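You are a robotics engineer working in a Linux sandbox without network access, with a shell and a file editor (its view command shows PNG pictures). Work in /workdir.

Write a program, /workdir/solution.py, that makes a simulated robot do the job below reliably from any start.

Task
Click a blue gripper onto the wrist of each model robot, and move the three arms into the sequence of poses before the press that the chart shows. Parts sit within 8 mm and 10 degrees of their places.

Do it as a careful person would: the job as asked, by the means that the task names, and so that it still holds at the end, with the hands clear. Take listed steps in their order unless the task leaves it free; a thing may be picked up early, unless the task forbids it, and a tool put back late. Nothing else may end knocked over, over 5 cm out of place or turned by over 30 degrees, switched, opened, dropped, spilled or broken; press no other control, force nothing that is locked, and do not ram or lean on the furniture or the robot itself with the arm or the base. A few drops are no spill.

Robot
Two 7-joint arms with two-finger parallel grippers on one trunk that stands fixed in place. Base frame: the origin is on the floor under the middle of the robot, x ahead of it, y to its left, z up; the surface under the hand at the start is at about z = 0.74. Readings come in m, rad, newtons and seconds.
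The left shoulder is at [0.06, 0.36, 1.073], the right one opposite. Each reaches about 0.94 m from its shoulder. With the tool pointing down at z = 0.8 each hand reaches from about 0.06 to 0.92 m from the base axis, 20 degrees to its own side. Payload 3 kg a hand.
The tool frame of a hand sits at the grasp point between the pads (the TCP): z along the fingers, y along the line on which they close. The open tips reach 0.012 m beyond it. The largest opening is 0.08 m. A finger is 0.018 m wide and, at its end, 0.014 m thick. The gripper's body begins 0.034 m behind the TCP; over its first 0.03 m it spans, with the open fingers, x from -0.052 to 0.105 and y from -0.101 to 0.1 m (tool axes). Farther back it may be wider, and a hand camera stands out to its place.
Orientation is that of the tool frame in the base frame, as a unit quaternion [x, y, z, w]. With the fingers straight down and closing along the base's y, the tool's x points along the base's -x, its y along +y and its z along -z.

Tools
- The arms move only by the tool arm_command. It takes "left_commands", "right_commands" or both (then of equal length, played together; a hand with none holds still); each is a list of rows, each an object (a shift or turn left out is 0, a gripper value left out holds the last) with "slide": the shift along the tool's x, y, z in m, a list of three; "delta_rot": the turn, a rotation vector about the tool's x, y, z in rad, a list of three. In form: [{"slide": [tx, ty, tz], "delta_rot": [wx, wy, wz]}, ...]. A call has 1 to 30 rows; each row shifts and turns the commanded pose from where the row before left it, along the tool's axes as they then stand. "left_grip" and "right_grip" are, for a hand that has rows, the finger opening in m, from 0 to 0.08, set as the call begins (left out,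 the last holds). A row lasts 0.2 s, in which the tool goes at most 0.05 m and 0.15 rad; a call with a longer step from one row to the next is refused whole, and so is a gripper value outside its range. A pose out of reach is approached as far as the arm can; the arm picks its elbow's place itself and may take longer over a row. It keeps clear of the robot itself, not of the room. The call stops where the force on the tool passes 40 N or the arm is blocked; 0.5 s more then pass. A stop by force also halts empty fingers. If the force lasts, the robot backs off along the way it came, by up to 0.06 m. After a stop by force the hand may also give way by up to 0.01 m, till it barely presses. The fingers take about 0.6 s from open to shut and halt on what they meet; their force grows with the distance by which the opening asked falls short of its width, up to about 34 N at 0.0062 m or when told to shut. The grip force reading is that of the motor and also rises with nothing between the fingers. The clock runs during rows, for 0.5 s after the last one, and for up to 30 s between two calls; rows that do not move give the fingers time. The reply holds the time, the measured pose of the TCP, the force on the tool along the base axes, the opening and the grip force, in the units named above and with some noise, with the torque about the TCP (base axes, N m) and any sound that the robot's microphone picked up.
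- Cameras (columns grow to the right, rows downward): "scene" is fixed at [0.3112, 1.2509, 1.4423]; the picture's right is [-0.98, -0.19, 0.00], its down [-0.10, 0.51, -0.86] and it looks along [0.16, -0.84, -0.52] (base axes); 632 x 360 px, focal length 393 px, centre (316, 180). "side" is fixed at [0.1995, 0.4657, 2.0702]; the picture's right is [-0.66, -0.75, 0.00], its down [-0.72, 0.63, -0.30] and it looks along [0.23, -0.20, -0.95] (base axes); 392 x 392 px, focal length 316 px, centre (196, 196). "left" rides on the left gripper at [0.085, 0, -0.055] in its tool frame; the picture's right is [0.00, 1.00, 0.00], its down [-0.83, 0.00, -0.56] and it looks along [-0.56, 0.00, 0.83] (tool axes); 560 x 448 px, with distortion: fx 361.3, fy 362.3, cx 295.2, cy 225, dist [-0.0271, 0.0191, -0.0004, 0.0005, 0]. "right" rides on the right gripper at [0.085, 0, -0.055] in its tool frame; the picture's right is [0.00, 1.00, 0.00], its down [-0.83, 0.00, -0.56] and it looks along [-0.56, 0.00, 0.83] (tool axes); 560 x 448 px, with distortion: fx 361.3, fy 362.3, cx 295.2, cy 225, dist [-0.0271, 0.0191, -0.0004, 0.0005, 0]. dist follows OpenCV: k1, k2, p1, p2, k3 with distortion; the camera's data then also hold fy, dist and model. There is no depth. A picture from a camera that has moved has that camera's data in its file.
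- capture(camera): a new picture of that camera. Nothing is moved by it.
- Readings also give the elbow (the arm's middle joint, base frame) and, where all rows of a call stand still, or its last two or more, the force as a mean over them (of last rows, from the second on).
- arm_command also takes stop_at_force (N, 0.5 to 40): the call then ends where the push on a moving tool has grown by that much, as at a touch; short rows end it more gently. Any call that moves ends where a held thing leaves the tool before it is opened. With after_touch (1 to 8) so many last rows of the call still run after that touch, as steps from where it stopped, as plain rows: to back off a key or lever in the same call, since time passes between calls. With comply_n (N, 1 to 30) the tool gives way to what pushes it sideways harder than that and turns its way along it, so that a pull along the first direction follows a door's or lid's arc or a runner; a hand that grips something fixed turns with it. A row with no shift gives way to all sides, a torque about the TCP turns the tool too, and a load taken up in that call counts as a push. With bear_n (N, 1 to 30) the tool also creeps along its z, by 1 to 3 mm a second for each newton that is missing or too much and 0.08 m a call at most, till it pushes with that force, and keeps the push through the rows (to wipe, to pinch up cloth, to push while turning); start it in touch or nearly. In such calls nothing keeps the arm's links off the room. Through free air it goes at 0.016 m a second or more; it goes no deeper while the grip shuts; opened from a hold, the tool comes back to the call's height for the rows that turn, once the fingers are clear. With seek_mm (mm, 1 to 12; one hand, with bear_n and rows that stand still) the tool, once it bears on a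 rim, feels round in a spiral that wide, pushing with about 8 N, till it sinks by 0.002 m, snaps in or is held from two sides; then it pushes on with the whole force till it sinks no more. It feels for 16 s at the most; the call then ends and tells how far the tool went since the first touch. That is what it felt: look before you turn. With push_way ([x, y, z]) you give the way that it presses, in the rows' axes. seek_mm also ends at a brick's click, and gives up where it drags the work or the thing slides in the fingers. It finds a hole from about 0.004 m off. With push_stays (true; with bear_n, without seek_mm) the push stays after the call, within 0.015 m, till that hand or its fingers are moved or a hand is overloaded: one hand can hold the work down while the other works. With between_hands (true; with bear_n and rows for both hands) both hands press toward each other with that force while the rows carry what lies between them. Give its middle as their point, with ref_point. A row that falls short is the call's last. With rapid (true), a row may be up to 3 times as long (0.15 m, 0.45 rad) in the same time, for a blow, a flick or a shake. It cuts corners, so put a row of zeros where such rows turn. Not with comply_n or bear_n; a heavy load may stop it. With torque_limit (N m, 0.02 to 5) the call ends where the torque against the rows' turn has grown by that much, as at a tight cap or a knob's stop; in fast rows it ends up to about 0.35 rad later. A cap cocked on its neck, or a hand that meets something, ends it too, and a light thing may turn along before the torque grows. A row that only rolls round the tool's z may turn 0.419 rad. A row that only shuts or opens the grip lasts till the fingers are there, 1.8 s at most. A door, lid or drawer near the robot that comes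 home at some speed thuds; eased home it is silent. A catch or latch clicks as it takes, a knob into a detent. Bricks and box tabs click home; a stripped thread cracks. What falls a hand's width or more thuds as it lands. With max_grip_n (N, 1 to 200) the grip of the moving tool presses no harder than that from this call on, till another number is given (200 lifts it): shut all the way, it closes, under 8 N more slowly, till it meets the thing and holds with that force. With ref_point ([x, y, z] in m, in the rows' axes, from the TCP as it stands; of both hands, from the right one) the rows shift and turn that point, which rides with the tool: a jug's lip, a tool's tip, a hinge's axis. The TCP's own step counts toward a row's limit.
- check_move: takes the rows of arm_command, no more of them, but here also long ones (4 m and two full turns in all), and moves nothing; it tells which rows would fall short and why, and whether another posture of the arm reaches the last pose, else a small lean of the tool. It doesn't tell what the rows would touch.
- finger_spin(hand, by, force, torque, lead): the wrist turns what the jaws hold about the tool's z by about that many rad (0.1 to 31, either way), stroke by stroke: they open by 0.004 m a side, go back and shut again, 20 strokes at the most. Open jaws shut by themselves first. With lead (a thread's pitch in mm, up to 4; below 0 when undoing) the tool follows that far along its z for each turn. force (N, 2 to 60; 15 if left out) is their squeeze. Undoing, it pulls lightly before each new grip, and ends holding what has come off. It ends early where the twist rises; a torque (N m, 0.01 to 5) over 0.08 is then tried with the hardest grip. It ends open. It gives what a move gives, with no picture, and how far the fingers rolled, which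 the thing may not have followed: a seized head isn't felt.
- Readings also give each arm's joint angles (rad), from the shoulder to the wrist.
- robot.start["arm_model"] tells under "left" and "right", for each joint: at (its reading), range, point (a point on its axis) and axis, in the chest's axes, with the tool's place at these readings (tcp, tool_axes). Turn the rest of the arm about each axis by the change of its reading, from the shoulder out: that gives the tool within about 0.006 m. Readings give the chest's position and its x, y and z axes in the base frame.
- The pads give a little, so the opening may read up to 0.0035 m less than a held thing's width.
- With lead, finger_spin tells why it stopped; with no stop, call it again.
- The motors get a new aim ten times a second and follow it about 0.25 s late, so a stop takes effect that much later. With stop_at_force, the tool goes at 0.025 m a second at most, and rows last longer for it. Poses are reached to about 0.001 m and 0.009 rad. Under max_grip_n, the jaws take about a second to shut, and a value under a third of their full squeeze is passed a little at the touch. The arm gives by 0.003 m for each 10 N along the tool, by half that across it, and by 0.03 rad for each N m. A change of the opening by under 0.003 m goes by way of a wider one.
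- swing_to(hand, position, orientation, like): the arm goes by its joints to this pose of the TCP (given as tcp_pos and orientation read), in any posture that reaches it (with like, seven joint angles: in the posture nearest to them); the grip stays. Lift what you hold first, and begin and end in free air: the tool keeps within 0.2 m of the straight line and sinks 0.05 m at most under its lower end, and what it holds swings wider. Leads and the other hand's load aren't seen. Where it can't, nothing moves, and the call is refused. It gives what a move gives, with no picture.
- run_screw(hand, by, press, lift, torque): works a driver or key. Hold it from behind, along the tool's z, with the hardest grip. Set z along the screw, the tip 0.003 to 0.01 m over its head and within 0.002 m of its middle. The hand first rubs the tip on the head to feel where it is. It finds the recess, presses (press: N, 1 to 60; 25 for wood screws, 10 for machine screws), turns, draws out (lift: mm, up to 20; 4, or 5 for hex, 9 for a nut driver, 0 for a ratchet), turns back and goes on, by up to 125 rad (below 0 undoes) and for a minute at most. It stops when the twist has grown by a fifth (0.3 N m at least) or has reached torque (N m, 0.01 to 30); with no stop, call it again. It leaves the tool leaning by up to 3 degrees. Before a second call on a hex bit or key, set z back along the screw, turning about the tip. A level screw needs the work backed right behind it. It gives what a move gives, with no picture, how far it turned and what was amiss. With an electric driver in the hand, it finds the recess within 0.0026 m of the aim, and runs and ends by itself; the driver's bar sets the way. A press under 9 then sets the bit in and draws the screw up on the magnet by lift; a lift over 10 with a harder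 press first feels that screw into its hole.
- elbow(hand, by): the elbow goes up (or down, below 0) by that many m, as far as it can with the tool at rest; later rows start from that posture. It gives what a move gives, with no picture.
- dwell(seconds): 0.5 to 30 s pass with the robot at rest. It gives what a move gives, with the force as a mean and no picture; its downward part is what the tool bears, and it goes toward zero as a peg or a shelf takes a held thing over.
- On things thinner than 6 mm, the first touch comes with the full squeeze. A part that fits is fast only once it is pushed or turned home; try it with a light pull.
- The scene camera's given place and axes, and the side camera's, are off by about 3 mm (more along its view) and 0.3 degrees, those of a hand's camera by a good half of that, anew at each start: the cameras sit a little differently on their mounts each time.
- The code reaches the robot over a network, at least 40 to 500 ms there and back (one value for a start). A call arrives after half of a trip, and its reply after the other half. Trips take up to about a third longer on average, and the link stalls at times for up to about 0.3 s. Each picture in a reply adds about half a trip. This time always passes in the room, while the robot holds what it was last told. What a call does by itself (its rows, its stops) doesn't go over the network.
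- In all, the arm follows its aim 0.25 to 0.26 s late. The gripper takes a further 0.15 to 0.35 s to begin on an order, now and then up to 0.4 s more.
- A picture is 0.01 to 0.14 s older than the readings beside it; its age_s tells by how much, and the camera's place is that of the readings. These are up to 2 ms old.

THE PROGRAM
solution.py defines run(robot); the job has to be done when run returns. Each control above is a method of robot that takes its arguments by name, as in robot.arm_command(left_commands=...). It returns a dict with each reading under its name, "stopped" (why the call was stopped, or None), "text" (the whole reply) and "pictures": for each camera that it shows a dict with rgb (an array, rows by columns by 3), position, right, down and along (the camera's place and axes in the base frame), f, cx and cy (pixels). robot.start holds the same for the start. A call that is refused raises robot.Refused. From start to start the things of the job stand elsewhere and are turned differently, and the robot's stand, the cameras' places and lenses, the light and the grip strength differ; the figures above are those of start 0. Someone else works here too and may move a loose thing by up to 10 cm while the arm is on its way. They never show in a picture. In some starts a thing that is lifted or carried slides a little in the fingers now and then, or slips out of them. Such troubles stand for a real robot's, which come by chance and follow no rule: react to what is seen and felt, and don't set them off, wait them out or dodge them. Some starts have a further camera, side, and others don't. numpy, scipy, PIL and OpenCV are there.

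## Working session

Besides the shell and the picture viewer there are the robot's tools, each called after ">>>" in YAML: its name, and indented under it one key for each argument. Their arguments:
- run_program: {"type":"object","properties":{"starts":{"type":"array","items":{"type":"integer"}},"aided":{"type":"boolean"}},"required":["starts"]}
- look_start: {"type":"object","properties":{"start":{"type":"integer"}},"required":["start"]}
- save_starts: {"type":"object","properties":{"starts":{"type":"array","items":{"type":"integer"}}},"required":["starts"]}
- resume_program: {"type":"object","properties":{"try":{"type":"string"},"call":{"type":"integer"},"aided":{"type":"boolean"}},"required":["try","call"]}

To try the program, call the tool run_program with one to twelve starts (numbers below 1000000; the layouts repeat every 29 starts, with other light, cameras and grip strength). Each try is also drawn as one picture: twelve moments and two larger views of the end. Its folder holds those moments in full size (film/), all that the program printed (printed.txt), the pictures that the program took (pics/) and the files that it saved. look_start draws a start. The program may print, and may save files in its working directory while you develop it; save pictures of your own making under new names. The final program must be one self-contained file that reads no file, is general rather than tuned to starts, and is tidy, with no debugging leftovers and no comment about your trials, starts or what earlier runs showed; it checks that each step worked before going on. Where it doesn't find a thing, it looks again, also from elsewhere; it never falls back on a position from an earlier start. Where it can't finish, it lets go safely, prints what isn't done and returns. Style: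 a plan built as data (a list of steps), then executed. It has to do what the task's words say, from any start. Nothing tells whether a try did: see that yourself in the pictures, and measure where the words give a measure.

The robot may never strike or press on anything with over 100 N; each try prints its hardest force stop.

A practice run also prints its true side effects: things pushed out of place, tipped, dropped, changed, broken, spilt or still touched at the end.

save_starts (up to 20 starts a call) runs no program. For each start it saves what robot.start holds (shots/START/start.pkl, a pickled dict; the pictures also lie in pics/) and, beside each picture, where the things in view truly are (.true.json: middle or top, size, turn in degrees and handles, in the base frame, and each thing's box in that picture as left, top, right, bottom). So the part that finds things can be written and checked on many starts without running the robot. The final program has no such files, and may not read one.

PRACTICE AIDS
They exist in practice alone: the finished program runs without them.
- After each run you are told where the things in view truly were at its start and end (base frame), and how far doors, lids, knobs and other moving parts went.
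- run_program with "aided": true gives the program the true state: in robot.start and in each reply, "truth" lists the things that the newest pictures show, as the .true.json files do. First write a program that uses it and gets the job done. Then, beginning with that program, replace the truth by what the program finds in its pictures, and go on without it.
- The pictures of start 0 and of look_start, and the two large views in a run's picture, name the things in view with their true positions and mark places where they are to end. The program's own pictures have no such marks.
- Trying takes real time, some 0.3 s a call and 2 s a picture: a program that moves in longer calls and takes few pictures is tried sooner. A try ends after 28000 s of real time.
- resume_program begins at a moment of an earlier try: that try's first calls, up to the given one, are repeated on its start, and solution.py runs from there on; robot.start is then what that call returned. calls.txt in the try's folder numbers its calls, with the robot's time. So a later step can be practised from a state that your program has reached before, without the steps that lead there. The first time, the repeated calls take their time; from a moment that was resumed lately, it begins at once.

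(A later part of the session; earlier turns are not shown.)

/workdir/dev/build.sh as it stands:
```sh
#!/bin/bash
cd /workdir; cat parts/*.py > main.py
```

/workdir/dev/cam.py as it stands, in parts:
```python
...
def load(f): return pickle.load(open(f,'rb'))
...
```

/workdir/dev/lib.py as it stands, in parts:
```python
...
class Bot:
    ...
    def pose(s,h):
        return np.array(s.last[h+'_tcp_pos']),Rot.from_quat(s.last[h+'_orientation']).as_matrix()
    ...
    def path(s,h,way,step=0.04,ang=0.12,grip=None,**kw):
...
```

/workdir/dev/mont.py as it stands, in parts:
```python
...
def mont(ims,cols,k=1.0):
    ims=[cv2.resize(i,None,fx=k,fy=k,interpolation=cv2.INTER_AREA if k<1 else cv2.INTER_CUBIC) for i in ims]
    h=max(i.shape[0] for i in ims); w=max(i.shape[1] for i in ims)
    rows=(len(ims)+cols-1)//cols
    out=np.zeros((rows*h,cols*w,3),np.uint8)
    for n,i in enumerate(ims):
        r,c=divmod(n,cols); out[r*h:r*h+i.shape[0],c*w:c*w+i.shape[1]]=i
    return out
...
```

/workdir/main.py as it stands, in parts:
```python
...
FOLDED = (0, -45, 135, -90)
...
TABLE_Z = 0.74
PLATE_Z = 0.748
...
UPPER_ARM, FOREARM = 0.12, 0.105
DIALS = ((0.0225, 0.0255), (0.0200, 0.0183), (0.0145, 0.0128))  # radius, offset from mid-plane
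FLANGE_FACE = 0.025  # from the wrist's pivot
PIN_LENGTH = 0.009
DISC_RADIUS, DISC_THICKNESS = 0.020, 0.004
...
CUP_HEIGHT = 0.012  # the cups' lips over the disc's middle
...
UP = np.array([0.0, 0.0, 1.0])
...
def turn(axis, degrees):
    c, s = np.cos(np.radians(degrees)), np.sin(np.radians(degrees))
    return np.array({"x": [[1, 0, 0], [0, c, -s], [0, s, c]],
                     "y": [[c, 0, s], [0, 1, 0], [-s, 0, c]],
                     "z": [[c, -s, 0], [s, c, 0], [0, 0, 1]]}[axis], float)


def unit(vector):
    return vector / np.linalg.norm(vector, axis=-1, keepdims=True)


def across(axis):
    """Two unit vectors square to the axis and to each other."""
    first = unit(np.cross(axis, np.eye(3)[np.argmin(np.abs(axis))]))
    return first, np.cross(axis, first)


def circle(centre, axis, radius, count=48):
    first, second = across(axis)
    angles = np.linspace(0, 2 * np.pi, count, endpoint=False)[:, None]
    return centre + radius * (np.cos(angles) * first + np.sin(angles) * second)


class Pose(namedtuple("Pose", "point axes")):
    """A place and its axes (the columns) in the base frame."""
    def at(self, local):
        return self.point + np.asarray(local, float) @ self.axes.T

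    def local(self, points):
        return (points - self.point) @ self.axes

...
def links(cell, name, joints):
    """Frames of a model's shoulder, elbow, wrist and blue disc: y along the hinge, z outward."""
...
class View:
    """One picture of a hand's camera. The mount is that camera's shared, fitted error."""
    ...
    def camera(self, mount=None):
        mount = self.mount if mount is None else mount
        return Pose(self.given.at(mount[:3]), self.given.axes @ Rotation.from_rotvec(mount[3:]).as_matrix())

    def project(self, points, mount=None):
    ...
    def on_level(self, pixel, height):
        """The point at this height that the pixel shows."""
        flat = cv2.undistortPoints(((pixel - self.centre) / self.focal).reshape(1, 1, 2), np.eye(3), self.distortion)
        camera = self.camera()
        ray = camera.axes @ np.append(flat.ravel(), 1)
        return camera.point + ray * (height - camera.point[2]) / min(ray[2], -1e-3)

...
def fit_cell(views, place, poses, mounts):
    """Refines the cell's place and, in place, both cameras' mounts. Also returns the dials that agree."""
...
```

```bash
cd /workdir; cat > parts/25_disc.py <<'E'
Blob = namedtuple("Blob", "view middle area extent")
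COMPASS = circle(np.zeros(3), UP, 1, 32)[:, :2]


def blue_blobs(view):
    """Blue patches, each with how far its outline extends in every direction of the compass."""
    joined = cv2.dilate(view.blue.astype(np.uint8), np.ones((5, 5), np.uint8))
    count, labels, boxes, _ = cv2.connectedComponentsWithStats(joined)
    blobs = []
    for label in range(1, count):
        left, top, width, height, _ = boxes[label]
        window = np.s_[top:top + height, left:left + width]
        inside = labels[window] == label
        core = inside & view.blue[window]
        if core.sum() < 25:
            continue
        fine = cv2.resize(view.blueness[window] * inside, None, fx=4, fy=4, interpolation=cv2.INTER_LINEAR)
        rows, columns = np.nonzero(fine > 0.2 * np.median(view.blueness[window][core]))
        pixels = (np.stack([columns, rows], -1) + 0.5) / 4 - 0.5 + (left, top)
        hull = cv2.convexHull(pixels.astype(np.float32))[:, 0]
        extent = (hull @ COMPASS.T).max(axis=0)
        blobs.append(Blob(view, 2 * extent @ COMPASS / len(COMPASS), cv2.contourArea(hull), extent))
    return blobs


def outline_misses(blob, centre, axis):
    """By how many mm the patch extends beyond a disc of this place and axis, in each direction."""
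    rims = np.vstack([circle(centre + side * DISC_THICKNESS / 2 * axis, axis, DISC_RADIUS) for side in (-1, 1)])
    extent = (blob.view.project(rims) @ COMPASS.T).max(axis=0)
    return (blob.extent - extent) * 1000 * blob.view.camera().local(centre)[2] / blob.view.focal[0]


def fit_disc(blobs, disc_at, guess, scale):
    """Fits the values from which disc_at makes a centre and an axis. Also returns the share of the
    outline that agrees. Hidden parts of the rim only fall short, so a shortfall counts for little."""
    def misses(values):
        return np.concatenate([outline_misses(blob, *disc_at(values * scale)) for blob in blobs])

    def weighed(values):
        miss = misses(values)
        return np.where(miss > 0, miss, miss / np.sqrt(1 + np.abs(miss) / 0.3))

    values = least_squares(weighed, np.asarray(guess, float) / scale, diff_step=None, loss="soft_l1", max_nfev=40).x
    return values * scale, np.mean(np.abs(misses(values)) < 1.0)


E
dev/build.sh
cat > dev/t_disc.py <<'E'
import sys,pickle,time; sys.path.insert(0,'.')
import main as M
from main import *
np.set_printoptions(precision=2,suppress=True,linewidth=200)
poses={n:FOLDED for n in 'ABC'}
for s in (1,4,35,1011):
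    d=pickle.load(open(f'runs/010_start{s}/survey.pkl','rb'))
    mounts={'left':np.zeros(6),'right':np.zeros(6)}
    V={n:View(d[n],h,mounts[h]) for n,h in [('ov_l','left'),('ov_r','right'),('l0','left'),('l1','left'),('l2','left'),('r0','right'),('r1','right'),('r2','right')]}
    cell,S=fit_cell(list(V.values()),np.r_[d['B'][:2],0],poses,mounts)
    G=np.array([t['centre'] for n in V for t in d[n]['truth'] if 'gripper' in t['name']])
    for n,v in V.items():
        o=[]
        for b in blue_blobs(v):
            p=v.on_level(b.middle,0.754)
            x,ok=fit_disc([b],lambda x:(np.append(x,0.754),UP),p[:2],np.array([.001,.001]))
            e=x-G[np.argmin(np.linalg.norm(G[:,:2]-x,axis=1)),:2]
            o.append(f'{e*1000} ok{ok:.2f} m{np.median(outline_misses(b,np.append(x,0.754),UP)):.1f}')
        print(s,n,' | '.join(o))
ims=[]
for n,c in [('pre',(0.602,-0.107,0.754)),('at',(0.602,-0.107,0.754)),('held',(0.602,-0.1075,0.754)),('over',(0.469,0.015,0.979)),('after',(0.47,0.015,0.962))]:
    p=pickle.load(open(f'runs/006_start0/{n}.pkl','rb')); v=View(p,'right',np.zeros(6))
    b=max(blue_blobs(v),key=lambda b:b.area)
    x,ok=fit_disc([b],lambda x:(x,UP),c,np.array([.001]*3)); print(n,(x-c)*1000,ok,outline_misses(b,x,UP).round(1))
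    x2,ok=fit_disc([b],lambda x:(x[:3],turn('y',x[3])@UP),np.r_[c,0],np.array([.001]*3+[1])); print('   ',(x2[:3]-c)*1000,x2[3],ok)
    im=cv2.resize(p['rgb'][...,::-1],None,fx=3,fy=3,interpolation=cv2.INTER_CUBIC)
    for sd in(-1,1): cv2.polylines(im,[((v.project(circle(x+sd*0.002*UP,UP,0.02))+.5)*3).astype(np.int32)],True,(0,255,255),1)
    m=(b.middle*3).astype(int); ims.append(im[max(0,m[1]-200):m[1]+200,m[0]-280:m[0]+280])
sys.path.insert(0,'dev'); from mont import mont
cv2.imwrite('v/a.png',mont(ims,3,0.8))
E
python3 dev/t_disc.py
```

```text
1 ov_l [-0.23 -0.02] ok1.00 m0.3 | [ 0.3  -0.56] ok1.00 m-0.2 | [-0.14 -0.12] ok0.97 m-0.0
1 ov_r [-2.33  2.34] ok0.53 m-0.8 | [-2.13  0.69] ok1.00 m0.2
1 l0 [-0.32 -2.88] ok0.75 m-0.3 | [ 0.43 -3.68] ok0.41 m-0.5
1 l1 [-0.15 -1.08] ok0.97 m-0.2
1 l2 [-178.01  909.16] ok0.06 m8.2 | [-175.17 1004.37] ok0.03 m6.4
1 r0 [-1.06 -0.14] ok0.97 m0.1 | [-1.06  0.76] ok1.00 m0.1
1 r1 [ 1.68 13.54] ok0.22 m-6.4 | [-1.68  0.71] ok1.00 m0.4 | [-0.78  0.28] ok1.00 m0.1
1 r2 [-2.12  0.83] ok1.00 m0.1
4 ov_l [ 4.43 11.81] ok0.19 m-5.9
4 ov_r [-0.92 -0.83] ok0.94 m0.2 | [ 0.06 -0.64] ok0.88 m-0.1 | [-0.27 -0.93] ok0.94 m-0.2
4 l0 [ 0.93 -3.04] ok0.75 m-0.3 | [ 1.05 -3.75] ok0.62 m-0.7
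4 l1 
4 l2 [-176.22 1016.65] ok0.03 m5.8 | [-177.55 1108.95] ok0.06 m6.0
4 r0 [ 0.34 -0.94] ok1.00 m0.2 | [ 0.36 -0.63] ok1.00 m0.1
4 r1 [-1.25 -0.42] ok0.66 m-0.3 | [ 1.02 -1.1 ] ok1.00 m0.2
4 r2 [-0.55 -0.99] ok1.00 m0.0
35 ov_l [ 0.4  -2.84] ok0.41 m-1.3
35 ov_r [-1.05 -0.  ] ok1.00 m0.2 | [-0.26 -1.38] ok0.97 m-0.2 | [ 0.95 -1.33] ok0.94 m-0.2
35 l0 [  9.64 -19.38] ok0.22 m-5.0 | [ 0.39 -6.36] ok0.59 m-0.2
35 l1 [ 2.15 -3.07] ok0.75 m-0.2
35 l2 [-304.06  932.94] ok0.38 m0.8 | [-304.55 1024.44] ok0.28 m1.4
35 r0 [-0.39  0.18] ok0.72 m-0.2 | [ 0.18 -1.02] ok1.00 m-0.1 | [ 0.9  -0.83] ok1.00 m-0.0
35 r1 [-0.13 -0.27] ok1.00 m-0.0 | [-1.09  0.79] ok1.00 m0.2 | [0.74 0.06] ok1.00 m-0.2
35 r2 [-1.5   0.63] ok1.00 m0.0
1011 ov_l [-0.47 -0.69] ok1.00 m-0.2 | [-0.46 -0.3 ] ok0.91 m-0.4 | [ 0.56 -1.17] ok0.94 m-0.4
1011 ov_r [-0.29  0.84] ok1.00 m0.1 | [-0.53  1.6 ] ok1.00 m0.0 | [-1.47  1.78] ok0.69 m-0.9
1011 l0 
1011 l1 [ 1.45 -1.85] ok0.59 m-0.3
1011 l2 [-250.93  898.67] ok0.06 m8.3 | [-255.14  991.59] ok0.06 m9.5
1011 r0 [0.61 1.33] ok1.00 m0.1 | [0.71 1.2 ] ok0.94 m-0.2
1011 r1 [ 3.49 20.49] ok0.19 m-6.5 | [ 8.82 24.03] ok0.25 m-5.3 | [0.77 2.08] ok1.00 m-0.0
1011 r2 [-0.2   1.46] ok0.91 m0.1 | [-0.19  0.73] ok1.00 m-0.0
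pre [1.47 1.25 2.79] 1.0 [ 0.2  0.  -0.2 -0.2 -0.6 -0.6 -0.1  0.1  0.1  0.4  0.1 -0.  -0.2 -0.2 -0.2 -0.   0.   0.  -0.2 -0.3 -0.4 -0.2  0.   0.4  0.3  0.  -0.1 -0.1 -0.4 -0.6 -0.1 -0. ]
    [1.27 1.25 3.01] 0.5487875922411338 1.0
at [1.87 1.35 3.02] 1.0 [ 0.   0.2 -0.4 -0.8 -0.4 -0.4 -0.4 -0.1  0.1  0.3  0.1  0.   0.  -0.1 -0.2 -0.2 -0.1 -0.1 -0.  -0.2 -0.1 -0.1  0.   0.4  0.2 -0.  -0.3 -0.3 -0.4 -0.6  0.1 -0. ]
    [1.7  1.34 3.15] 0.3756575699100811 1.0
held [-7.59  1.47  7.89] 0.6875 [-0.1  0.1 -0.6 -0.9 -0.8 -0.9 -1.4 -2.  -2.  -1.6 -0.7  0.2  0.6  0.6 -0.1 -1.8 -3.  -2.5 -0.9 -0.1  0.1 -0.2 -0.8 -1.7 -1.9 -1.7 -0.6  0.2  0.6  0.5 -0.3 -0.3]
    [-7.44  1.49  7.76] -0.3121851208013222 0.6875
over [0.47 1.35 3.56] 0.9375 [ 0.2  0.4 -0.3 -0.8 -0.3 -0.3 -0.4 -0.5 -0.   0.3  0.2  0.2  0.  -0.4 -0.5 -0.2 -0.1 -0.1 -0.4 -0.4 -0.1  0.1  0.2  0.4  0.  -0.5 -0.8 -0.9 -1.3 -1.1 -0.2  0.1]
    [0.36 1.34 3.65] 0.2536506725861883 0.9375
after [1.4  2.28 2.94] 1.0 [ 0.2  0.1 -0.1 -0.1 -0.4 -0.4 -0.  -0.   0.2  0.4  0.1 -0.  -0.2 -0.2 -0.2 -0.  -0.1 -0.1 -0.4 -0.3 -0.2 -0.   0.2  0.4  0.3 -0.  -0.3 -0.4 -0.5 -0.9 -0.4 -0.1]
    [1.1  2.27 3.28] 0.8807010444125948 1.0
```

View /workdir/v/a.png

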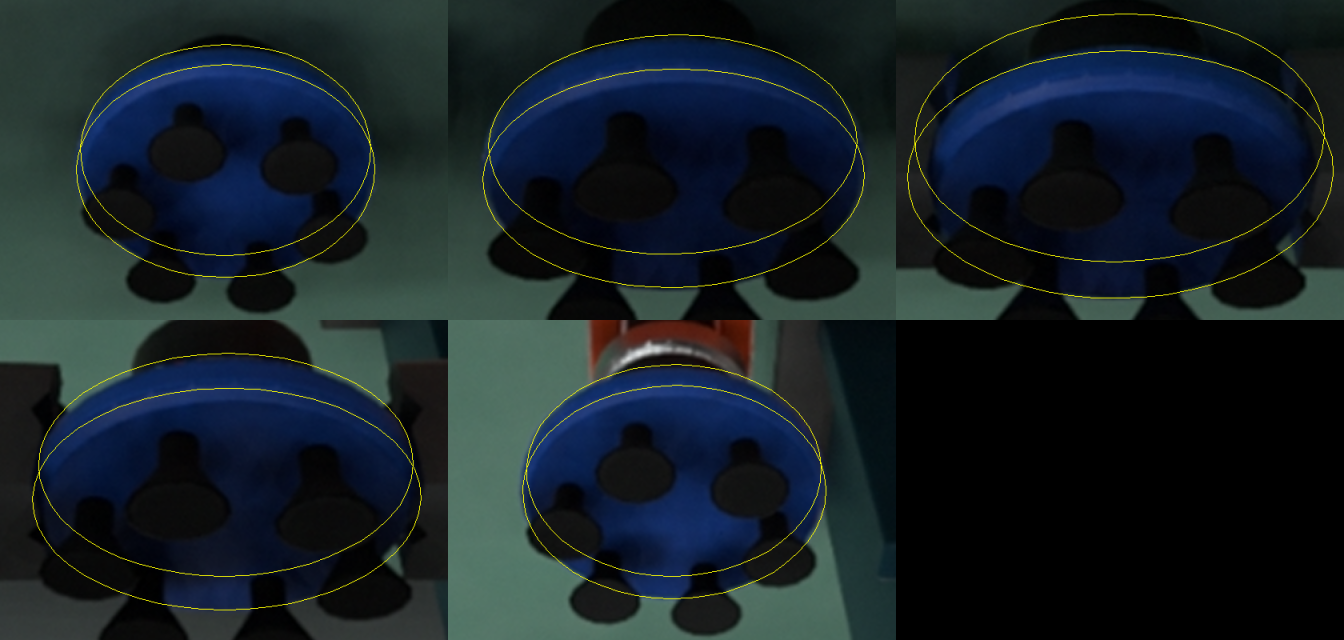

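```bash
cd /workdir; cat > parts/30_space.py <<'E'
# ---------------------------------------------------------------------------------------------
# Clearance. A solid is a rounded rectangle in its x-z plane drawn out along its y; a moving
# thing is a set of balls (x, y, z, radius).
# ---------------------------------------------------------------------------------------------

Solid = namedtuple("Solid", "centre axes half corner")

FIXED_BOXES = (  # lowest and highest corner in the cell's frame
    ((-0.21, -2.0, 0.60), (0.50, 2.0, TABLE_Z)),  # bench
    ((-0.085, -0.272, 0.70), (0.085, 0.329, PLATE_Z)),  # plate of the models
    ((-0.03, 0.255, 0.70), (0.03, 0.315, 0.760)),  # stack of sheets
    ((0.085, -0.145, 0.70), (0.25, 0.145, PLATE_Z)),  # plate of the press
    ((0.128, -0.125, 0.70), (0.25, 0.125, 1.037)),  # press
    ((0.124, -0.138, 0.975), (0.18, 0.138, 1.047)),  # its cylinders
    ((0.17, 0.17, 0.70), (0.48, 0.68, 1.04)),  # chart
    ((0.19, -1.10, 0.70), (0.48, -0.60, 1.04)),  # the neighbouring job's chart
    ((0.49, -2.0, 0.0), (0.70, 2.0, 2.5)),  # wall
)


def box(frame, low, high):
    return Solid(frame.at(np.add(low, high) / 2), frame.axes, np.subtract(high, low) / 2, 0.0)


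def cylinder(centre, axis, radius, start, end):
    first, second = across(axis)
    return Solid(centre + axis * (start + end) / 2, np.column_stack([second, axis, first]),
                 np.array([radius, (end - start) / 2, radius]), radius)


def bar(frame, length, radius, half_width):
    return Solid(frame.at([0, 0, length / 2]), frame.axes, np.array([radius, half_width, length / 2 + radius]), radius)


def blue_solid(centre, axis):
    return cylinder(centre, axis, DISC_RADIUS, -DISC_THICKNESS / 2, CUP_HEIGHT)


def model_solids(cell, name, joints, has_blue):
    shoulder, elbow, wrist, disc = links(cell, name, joints)
    solids = [cylinder(shoulder.point, UP, 0.046, -0.09, -0.062), cylinder(shoulder.point, UP, 0.04, -0.09, -0.018),
              bar(shoulder, 0, 0.026, DIALS[0][1]), bar(shoulder, UPPER_ARM, 0.0225, DIALS[1][1]),
              bar(elbow, FOREARM, 0.0155, DIALS[2][1]), box(elbow, (-0.011, -0.012, -0.03), (0.011, 0.012, 0)),
              cylinder(wrist.point, wrist.axes[:, 2], 0.012, 0, FLANGE_FACE + PIN_LENGTH)]
    return solids + [blue_solid(disc.point, disc.axes[:, 2])] * has_blue


class Obstacles:
    def __init__(self, solids):
        self.centres, self.axes, self.halves, self.corners = (np.array(column) for column in zip(*solids))

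    def gaps(self, balls):
        """Each ball's distance from the nearest solid."""
        local = (balls[None, :, :3] - self.centres[:, None]) @ self.axes
        beyond = np.abs(local) - self.halves[:, None]
        corner = self.corners[:, None]
        x, z = beyond[..., 0] + corner, beyond[..., 2] + corner
        flat = np.hypot(np.maximum(x, 0), np.maximum(z, 0)) + np.minimum(np.maximum(x, z), 0) - corner
        y = beyond[..., 1]
        distance = np.hypot(np.maximum(flat, 0), np.maximum(y, 0)) + np.minimum(np.maximum(flat, y), 0)
        return distance.min(axis=0) - balls[:, 3]


def balls_filling(low, high, radius):
    """Balls along the faces of a box."""
    ticks = [np.linspace(a + radius, b - radius, max(2, int(np.ceil((b - a - 2 * radius) / (1.6 * radius))) + 1))
             for a, b in zip(low, high)]
    return np.array([(*point, radius) for point in itertools.product(*ticks)
                     if any(value in (line[0], line[-1]) for value, line in zip(point, ticks))])


PALM = np.vstack([
    balls_filling((-0.023, -0.103, -0.105), (0.023, 0.103, -0.034), 0.009),
    balls_filling((-0.052, -0.018, -0.086), (-0.026, 0.018, -0.045), 0.008),
    [(0.094, 0, -0.067, 0.023), (0.07, 0, -0.079, 0.009), (0.05, 0, -0.087, 0.009)],  # camera and its stalk
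    [(0, 0, -z, 0.05) for z in (0.135, 0.17, 0.21, 0.25)], [(-0.05, 0.05, -0.135, 0.03)]])  # wrist
FINGER = np.vstack([balls_filling((-0.009, 0, -0.009), (0.009, 0.014, 0.012), 0.003),
                    balls_filling((-0.0105, 0.009, -0.034), (0.0105, 0.027, -0.012), 0.005)])
CARRIED = np.array([(0, 0, 0.004, 0.011)] + [(*point, 0.005) for point in circle(np.zeros(3), UP, 0.015, 10)])


def placed(balls, pose):
    return np.column_stack([pose.at(balls[:, :3]), balls[:, 3]])


def fingers(opening):
    one = FINGER + (0, opening / 2, 0, 0)
    return np.vstack([one, one * (1, -1, 1, 1)])


class Chain:
    """The kinematics of one of the robot's arms."""

    def __init__(self, model, chest):
        self.readings, self.limits = np.array(model["at"]), np.array(model["range"])
        self.points, self.axes = chest.at(model["point"]), unit(np.array(model["axis"]) @ chest.axes.T)
        tool_axes = Rotation.from_matrix(chest.axes @ np.array(model["tool_axes"]).T).as_matrix()
        self.tool = Pose(chest.at(model["tcp"]), tool_axes)

    def forward(self, angles):
        """The tool's pose, and a point and the axis of each joint."""
        turns = Rotation.from_rotvec(self.axes * (angles - self.readings)[:, None]).as_matrix()
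        rotation, shift, points, axes = np.eye(3), np.zeros(3), np.empty((7, 3)), np.empty((7, 3))
        for joint in range(7):
            points[joint], axes[joint] = rotation @ self.points[joint] + shift, rotation @ self.axes[joint]
            rotation = rotation @ turns[joint]
            shift = points[joint] - rotation @ self.points[joint]
        return Pose(rotation @ self.tool.point + shift, rotation @ self.tool.axes), points, axes

    def follow(self, angles, goal):
        """The least change of the joints that brings the tool to a nearby pose, or None."""
        for _ in range(15):
            tool, points, axes = self.forward(angles)
            miss = np.append(goal.point - tool.point, 0.3 * cv2.Rodrigues(goal.axes @ tool.axes.T)[0])
            if np.linalg.norm(miss) < 0.001:
                return angles if self.room(angles) > 0 else None
            jacobian = np.vstack([np.cross(axes, tool.point - points).T, 0.3 * axes.T])
            step = jacobian.T @ np.linalg.solve(jacobian @ jacobian.T + 1e-4 * np.eye(6), miss)
            angles = angles + step * min(1, 0.4 / np.abs(step).max())
        return None

    def room(self, angles):
        """How far the joints are from their ends, with a stretched elbow counted as an end."""
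        return min((angles - self.limits[:, 0]).min() - 0.08, (self.limits[:, 1] - angles).min() - 0.08, angles[3] - 0.6)

    def forearm(self, angles):
        _, points, axes = self.forward(angles)
        elbow, wrist = points[3], points[5]
        return np.array([(*(elbow + share * (wrist - elbow)), 0.065) for share in np.linspace(0, 1, 7)]
                        + [(*(wrist + side * axes[5]), 0.06) for side in (-0.06, 0.06)])


def between(start, end, step, angle, extra_roll=0):
    """Poses on the straight way from start to end, the end included. The extra roll about the tool's
    z, a whole turn either way, makes the tool go round the other way."""
    relative = start.axes.T @ end.axes
    lean = np.cross(UP, relative[:, 2])
    lean = lean / max(np.linalg.norm(lean), 1e-9) * np.arccos(np.clip(relative[2, 2], -1, 1))
    rest = Rotation.from_rotvec(-lean).as_matrix() @ relative
    roll = np.arctan2(rest[1, 0], rest[0, 0]) + 2 * np.pi * extra_roll
    count = int(np.ceil(max(np.linalg.norm(end.point - start.point) / step,
                            np.hypot(np.linalg.norm(lean), roll) / angle, 1e-9)))
    return [Pose(start.point + share * (end.point - start.point),
                 start.axes @ Rotation.from_rotvec(share * lean).as_matrix() @ turn("z", np.degrees(share * roll)))
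            for share in np.arange(1, count + 1) / count]


E
dev/build.sh
cat > dev/t_ik.py <<'E'
import sys,pickle,time; sys.path.insert(0,'.')
from main import *
np.set_printoptions(precision=2,suppress=True,linewidth=200)
print(len(PALM),len(FINGER))
for s in (1,4):
    d=pickle.load(open(f'runs/010_start{s}/survey.pkl','rb'))
    for h in('left','right'):
        c=Chain(d['model'][h],Pose(np.array([0,0,1.073]),np.eye(3)))
        L=[(Pose(np.array(l[h+'_tcp_pos']),Rotation.from_quat(l[h+'_orientation']).as_matrix()),np.array(l[h+'_joint angles'])) for l in d['log']]
        for (p0,q0),(p1,q1) in zip(L,L[1:]):
            if np.abs(q0-q1).max()<0.05: continue
            q=q0; t=time.time()
            for p in between(p0,p1,0.04,0.15):
                q=c.follow(q,p) if q is not None else None
            print(s,h,'fk %.1f'%(1000*np.linalg.norm(c.forward(q1)[0].point-p1.point)),q1,None if q is None else q-q1,'%.3f'%(time.time()-t))
E
python3 dev/t_ik.py
```

```text
212 80
1 left fk 0.5 [-0.05 -0.44  0.12  2.1   0.06  1.74  0.05] [-0. -0.  0. -0.  0. -0. -0.] 0.003
1 left fk 0.4 [-0.16  0.03 -0.65  1.97  0.02  1.16 -2.04] [ 0.01  0.   -0.01 -0.    0.    0.   -0.  ] 0.007
1 left fk 0.9 [-0.15 -0.36 -0.3   2.37 -0.12  1.13 -0.39] [ 0.02 -0.   -0.01 -0.   -0.01  0.    0.01] 0.003
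1 left fk 0.5 [-0.33 -0.35 -0.14  2.36 -0.05  1.13  0.78] [ 0.  0. -0. -0. -0. -0. -0.] 0.003
1 left fk 0.4 [-0.48  0.24 -0.55  1.68  0.56  1.09 -1.23] [ 0.02  0.   -0.03 -0.    0.01  0.   -0.01] 0.005
1 left fk 0.6 [-0.4  -0.56 -0.27  2.4  -0.15  1.28 -0.59] [ 0.02 -0.   -0.02  0.   -0.01 -0.    0.01] 0.004
1 right fk 0.7 [ 0.37 -0.36 -0.    2.08  0.09  1.66  0.36] [ 0.01  0.   -0.01 -0.   -0.   -0.    0.  ] 0.005
1 right fk 0.1 [ 0.1  -0.84 -0.41  2.53 -0.3   1.42 -0.14] [ 0.  0. -0. -0. -0.  0. -0.] 0.004
1 right fk 0.3 [ 0.6   0.33  0.39  1.57 -0.13  1.26  1.01] [-0.01  0.    0.01  0.   -0.    0.    0.  ] 0.009
1 right fk 0.7 [ 0.47  0.35  0.55  1.57 -0.19  1.27 -0.35] [-0.  0.  0. -0. -0.  0.  0.] 0.003
1 right fk 0.6 [ 0.45  0.56  0.72  1.34 -0.37  1.37 -1.63] [-0.    0.    0.01  0.   -0.    0.    0.  ] 0.003
4 left fk 0.2 [ 0.24 -0.45 -0.11  2.1  -0.01  1.74  0.14] [ 0.01 -0.   -0.01  0.   -0.   -0.    0.  ] 0.004
4 left fk 1.0 [ 0.29 -0.04 -0.39  2.04 -0.01  1.15 -1.32] [ 0.03 -0.   -0.03 -0.   -0.    0.    0.  ] 0.005
4 left fk 0.3 [ 0.42  0.01 -0.16  1.98  0.01  1.16  0.26] [ 0.02  0.   -0.02  0.    0.    0.   -0.  ] 0.003
4 left fk 0.8 [ 0.41  0.01 -0.15  1.98  0.    1.15  1.48] [ 0.02  0.   -0.02 -0.    0.    0.   -0.  ] 0.003
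4 left fk 0.5 [ 0.34 -0.12 -0.64  2.12  0.1   0.71 -0.38] [-0.08  0.01  0.08 -0.    0.02  0.   -0.01] 0.005
4 left fk 0.6 [-0.   -0.66 -0.58  2.38 -0.35  1.35 -0.41] [ 0.01 -0.01 -0.01 -0.   -0.01  0.    0.01] 0.004
4 right fk 1.0 [ 0.1  -0.37  0.22  2.08  0.15  1.68  0.29] [-0.  0.  0.  0.  0. -0. -0.] 0.003
4 right fk 0.7 [-0.13 -0.79 -0.25  2.54 -0.18  1.38 -0.27] [-0.  0.  0.  0.  0.  0. -0.] 0.004
4 right fk 0.9 [ 0.15  0.04  0.17  1.94 -0.01  1.16  0.32] [ 0. -0. -0. -0. -0.  0.  0.] 0.006
4 right fk 0.3 [ 0.13  0.04  0.19  1.94 -0.01  1.16 -1.08] [-0. -0.  0. -0. -0.  0.  0.] 0.003
4 right fk 0.5 [ 0.14  0.09  0.26  1.88 -0.03  1.18 -2.38] [ 0. -0. -0.  0.  0. -0. -0.] 0.004
```

```bash
cd /workdir; ls; ls parts dev runs; cat parts/10_head.py; cat parts/20_vision.py
```

```text
dev
main.py
parts
pics
runs
shots
solution.py
start0
v
dev:
__pycache__
build.sh
cam.py
lib.py
m1.py
mont.py
summ.py
t_cell.py
t_disc.py
t_ik.py
up.py

parts:
10_head.py
20_vision.py
25_disc.py
30_space.py

runs:
003_start0
004_start0
005_start0
006_start0
007_start0
008_start0
009_start0
010_start1
010_start1011
010_start35
010_start4
"""Clicks a blue gripper onto each of three model robots, then poses them as the chart shows.

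The models are found by the dials on their joints. Every grasp is chosen at run time from a
set of hand postures by reach and clearance, and every step is checked before the next one.
"""
import itertools
from collections import namedtuple

import cv2
import numpy as np
from scipy.optimize import least_squares
from scipy.spatial.transform import Rotation

# ---------------------------------------------------------------------------------------------
# The job. A pose is (turn, shoulder, elbow, wrist) in degrees, as on the chart and the dials.
# ---------------------------------------------------------------------------------------------

FOLDED = (0, -45, 135, -90)
CHART = {"A": (90, 45, 135, 0), "B": (0, 0, 90, 90), "C": (-90, -45, 90, -90)}
JOINT_RANGE = np.array([(-90, 90), (-45, 45), (45, 135), (-90, 90)], float)
POSE_TOLERANCE = np.array([2.5, 2.5, 2.5, 5.0])

# ---------------------------------------------------------------------------------------------
# Sizes in metres. The cell's frame lies on the floor under the axis of model B, x to the press.
# ---------------------------------------------------------------------------------------------

TABLE_Z = 0.74
PLATE_Z = 0.748
SHOULDER_Z = 0.838
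MODEL_Y = {"A": 0.2, "B": 0.0, "C": -0.2}
UPPER_ARM, FOREARM = 0.12, 0.105
DIALS = ((0.0225, 0.0255), (0.0200, 0.0183), (0.0145, 0.0128))  # radius, offset from mid-plane
FLANGE_FACE = 0.025  # from the wrist's pivot
PIN_LENGTH = 0.009
DISC_RADIUS, DISC_THICKNESS = 0.020, 0.004
DISC_HEIGHT = 0.014  # the disc's middle over the foot of the blue gripper's socket
CUP_HEIGHT = 0.012  # the cups' lips over the disc's middle
DISC_REACH = FLANGE_FACE + DISC_HEIGHT

UP = np.array([0.0, 0.0, 1.0])
DOWN = np.diag([-1.0, 1.0, -1.0])  # the tool's axes with the fingers straight down


class Trouble(Exception):
    """A step that could not be done."""


def turn(axis, degrees):
    c, s = np.cos(np.radians(degrees)), np.sin(np.radians(degrees))
    return np.array({"x": [[1, 0, 0], [0, c, -s], [0, s, c]],
                     "y": [[c, 0, s], [0, 1, 0], [-s, 0, c]],
                     "z": [[c, -s, 0], [s, c, 0], [0, 0, 1]]}[axis], float)


def unit(vector):
    return vector / np.linalg.norm(vector, axis=-1, keepdims=True)


def across(axis):
    """Two unit vectors square to the axis and to each other."""
    first = unit(np.cross(axis, np.eye(3)[np.argmin(np.abs(axis))]))
    return first, np.cross(axis, first)


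def circle(centre, axis, radius, count=48):
    first, second = across(axis)
    angles = np.linspace(0, 2 * np.pi, count, endpoint=False)[:, None]
    return centre + radius * (np.cos(angles) * first + np.sin(angles) * second)


class Pose(namedtuple("Pose", "point axes")):
    """A place and its axes (the columns) in the base frame."""

    def at(self, local):
        return self.point + np.asarray(local, float) @ self.axes.T

    def local(self, points):
        return (points - self.point) @ self.axes

    def shifted(self, shift):
        return Pose(self.point + shift, self.axes)

    def backed(self, distance):
        return self.shifted(-distance * self.axes[:, 2])


def cell_frame(x, y, yaw):
    return Pose(np.array([x, y, 0.0]), turn("z", yaw))


def links(cell, name, joints):
    """Frames of a model's shoulder, elbow, wrist and blue disc: y along the hinge, z outward."""
    plane = cell.axes @ turn("z", joints[0])
    point, frames = cell.at([0, MODEL_Y[name], SHOULDER_Z]), []
    for lean, length in zip(np.cumsum(joints[1:]), (UPPER_ARM, FOREARM, DISC_REACH)):
        frames.append(Pose(point, plane @ turn("y", lean)))
        point = frames[-1].at([0, 0, length])
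    return frames + [Pose(point, frames[-1].axes)]


# ---------------------------------------------------------------------------------------------
# Seeing
# ---------------------------------------------------------------------------------------------

class View:
    """One picture of a hand's camera. The mount is that camera's shared, fitted error."""

    def __init__(self, picture, hand, mount):
        self.hand, self.mount = hand, mount
        self.given = Pose(np.array(picture["position"], float),
                          np.array([picture[k] for k in ("right", "down", "along")], float).T)
        self.focal = np.array([picture["f"], picture.get("fy", picture["f"])], float)
        self.centre = np.array([picture["cx"], picture["cy"]], float)
        self.distortion = np.array(picture.get("dist", np.zeros(5)), float)
        red, green, blue = cv2.split(cv2.GaussianBlur(picture["rgb"].astype(np.float32), (0, 0), 0.6))
        self.size = np.array(red.shape[::-1])
        self.light = np.minimum(np.minimum(red, green), blue)
        orange = ((red > 1.7 * green + 5) & (red > 2.0 * blue + 5)).astype(np.float32)
        filled = cv2.morphologyEx(orange, cv2.MORPH_CLOSE, cv2.getStructuringElement(cv2.MORPH_ELLIPSE, (25, 25)))
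        self.body = cv2.GaussianBlur(filled, (0, 0), 2)
        self.blueness = blue - np.maximum(1.15 * green, red)
        self.blue = (self.blueness > 12) & (blue > 1.5 * green)

    def camera(self, mount=None):
        mount = self.mount if mount is None else mount
        return Pose(self.given.at(mount[:3]), self.given.axes @ Rotation.from_rotvec(mount[3:]).as_matrix())

    def project(self, points, mount=None):
        local = self.camera(mount).local(np.asarray(points, float))
        x, y = np.moveaxis(local[..., :2] / np.maximum(local[..., 2:], 1e-3), -1, 0)
        k1, k2, p1, p2, k3 = self.distortion
        r2 = np.minimum(x * x + y * y, 2.0)
        gain = 1 + r2 * (k1 + r2 * (k2 + r2 * k3))
        flat = np.stack([x * gain + 2 * p1 * x * y + p2 * (r2 + 2 * x * x),
                         y * gain + 2 * p2 * x * y + p1 * (r2 + 2 * y * y)], -1)
        return flat * self.focal + self.centre

    def on_level(self, pixel, height):
        """The point at this height that the pixel shows."""
        flat = cv2.undistortPoints(((pixel - self.centre) / self.focal).reshape(1, 1, 2), np.eye(3), self.distortion)
        camera = self.camera()
        ray = camera.axes @ np.append(flat.ravel(), 1)
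        return camera.point + ray * (height - camera.point[2]) / min(ray[2], -1e-3)

    def shows(self, pixels, margin=0):
        return np.all((pixels >= margin) & (pixels <= self.size - 1 - margin), axis=-1)

    def sample(self, image, points):
        """The image's values where the points appear; NaN outside the picture."""
        pixels = self.project(points)
        column, row = np.moveaxis(np.rint(np.clip(pixels, 0, self.size - 1)).astype(int), -1, 0)
        return np.where(self.shows(pixels), image[row, column], np.nan)


def shell_points(cell, name, joints):
    """Points just inside the outline of a model's orange parts."""
    shoulder, elbow, wrist, _ = links(cell, name, joints)
    points = [circle(shoulder.point - 0.05 * UP, UP, 0.026, 6)]
    for frame, (radius, offset) in zip((shoulder, elbow, wrist), DIALS):
        for side in (-1, 1):
            points.append(circle(frame.at([0, side * (offset - 0.002), 0]), frame.axes[:, 1], radius - 0.002, 4))
    points += [shoulder.at([(x, y, 0.06) for x in (-0.016, 0.016) for y in (-0.015, 0.015)]),
               elbow.at([(0, y, 0.06) for y in (-0.009, 0.009)])]
    return np.vstack(points)


def search_cell(views):
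    """The cell's rough place: where three folded models cover orange and the gaps between don't."""
    xs, ys = np.meshgrid(np.arange(0.3, 0.8, 0.005), np.arange(-0.3, 0.75, 0.005))
    shifts = np.stack([xs.ravel(), ys.ravel(), np.zeros(xs.size)], -1)[:, None]
    best = (0.0, None)
    for yaw in (0, -5, 5, -10, 10):
        cell = cell_frame(0, 0, yaw)
        shell = np.vstack([shell_points(cell, name, FOLDED) for name in MODEL_Y])
        gaps = np.vstack([shell[::5] + side * cell.axes[:, 1] for side in (-0.1, 0.1)])
        score = sum(np.nansum(view.sample(view.body, shifts + shell) - 0.5, axis=1)
                    - np.nansum(view.sample(view.body, shifts + gaps), axis=1) for view in views)
        if score.max() > best[0]:
            best = (score.max(), np.append(shifts[score.argmax(), 0, :2], yaw))
    print("coarse",best[0])
    return best[1] if best[0] > 12 else None


def match_dial(view, centre, normal, radius, reach):
    """The pixel of a dial's middle, looked for within reach of the expected place, or None."""
    sight = view.camera().point - centre
    if unit(sight) @ normal < 0.3 or not view.shows(view.project(circle(centre, normal, radius, 8))).all():
        return None
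    step = 0.0005
    first, second = across(normal)
    size, slack = int((radius + 0.0012) / step), int(reach / step)
    u, v = np.meshgrid(*2 * [np.arange(-size - slack, size + slack + 1) * step])
    pixels = view.project(centre + u[..., None] * first + v[..., None] * second).astype(np.float32)
    patch = cv2.remap(view.light, pixels[..., 0], pixels[..., 1], cv2.INTER_LINEAR)
    distance = np.hypot(u, v)[slack:-slack, slack:-slack]
    face = cv2.GaussianBlur(((distance > 0.12 * radius) & (distance < radius)).astype(np.float32), (0, 0), 1.5)
    weight = (distance < 0.35 * radius) + 0.5 * (np.abs(distance - radius + 0.001) < 0.0022)
    score = np.nan_to_num(cv2.matchTemplate(patch, face, cv2.TM_CCOEFF_NORMED, mask=weight.astype(np.float32)),
                          nan=0, posinf=0, neginf=0)
    row, column = np.unravel_index(score.argmax(), score.shape)
    if score[row, column] < 0.6 or not (0 < row < 2 * slack and 0 < column < 2 * slack):
        return None
    offset = [index - slack + 0.5 * (a - c) / min(a - 2 * b + c, -1e-6) for index, (a, b, c) in
              ((column, score[row, column - 1:column + 2]), (row, score[row - 1:row + 2, column]))]
    return view.project(centre + step * (offset[0] * first + offset[1] * second))


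Sighting = namedtuple("Sighting", "view name joint side pixel")


def dial_centre(frames, joint, side):
    return frames[joint].at([0, side * DIALS[joint][1], 0])


def sight_dials(views, cell, poses, reach):
    found = []
    for name, joints in poses.items():
        frames = links(cell, name, joints)
        for view, joint, side in itertools.product(views, range(3), (-1, 1)):
            pixel = match_dial(view, dial_centre(frames, joint, side), side * frames[joint].axes[:, 1],
                               DIALS[joint][0], reach)
            if pixel is not None:
                found.append(Sighting(view, name, joint, side, pixel))
    return found


def dial_misses(sightings, cell, poses, mounts=None):
    frames = {name: links(cell, name, joints) for name, joints in poses.items()}
    return np.array([s.view.project(dial_centre(frames[s.name], s.joint, s.side), mounts and mounts[s.view.hand])
                     - s.pixel for s in sightings]).reshape(-1, 2)


def fit_cell(views, place, poses, mounts):
    """Refines the cell's place and, in place, both cameras' mounts. Also returns the dials that agree."""
    spread = np.tile([0.002] * 3 + [0.004] * 3, 2)

    def unpack(values):
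        errors = values[3:] * spread
        return cell_frame(*values[:3]), {"left": errors[:6], "right": errors[6:]}

    def misses(values):
        cell, trial = unpack(values)
        return np.append(dial_misses(sightings, cell, poses, trial).ravel() / 0.4, values[3:])

    values = np.append(place, np.zeros(12))
    for reach in (0.014, 0.006, 0.004):
        sightings = sight_dials(views, cell_frame(*values[:3]), poses, reach)
        values = least_squares(misses, values, loss="soft_l1", f_scale=1.5, x_scale=[0.001, 0.001, 0.2] + [1] * 12).x
        for hand, mount in unpack(values)[1].items():
            mounts[hand][:] = mount
    cell = cell_frame(*values[:3])
    errors = np.linalg.norm(dial_misses(sightings, cell, poses), axis=1)
    return cell, [s for s, error in zip(sightings, errors) if error < 2]
```

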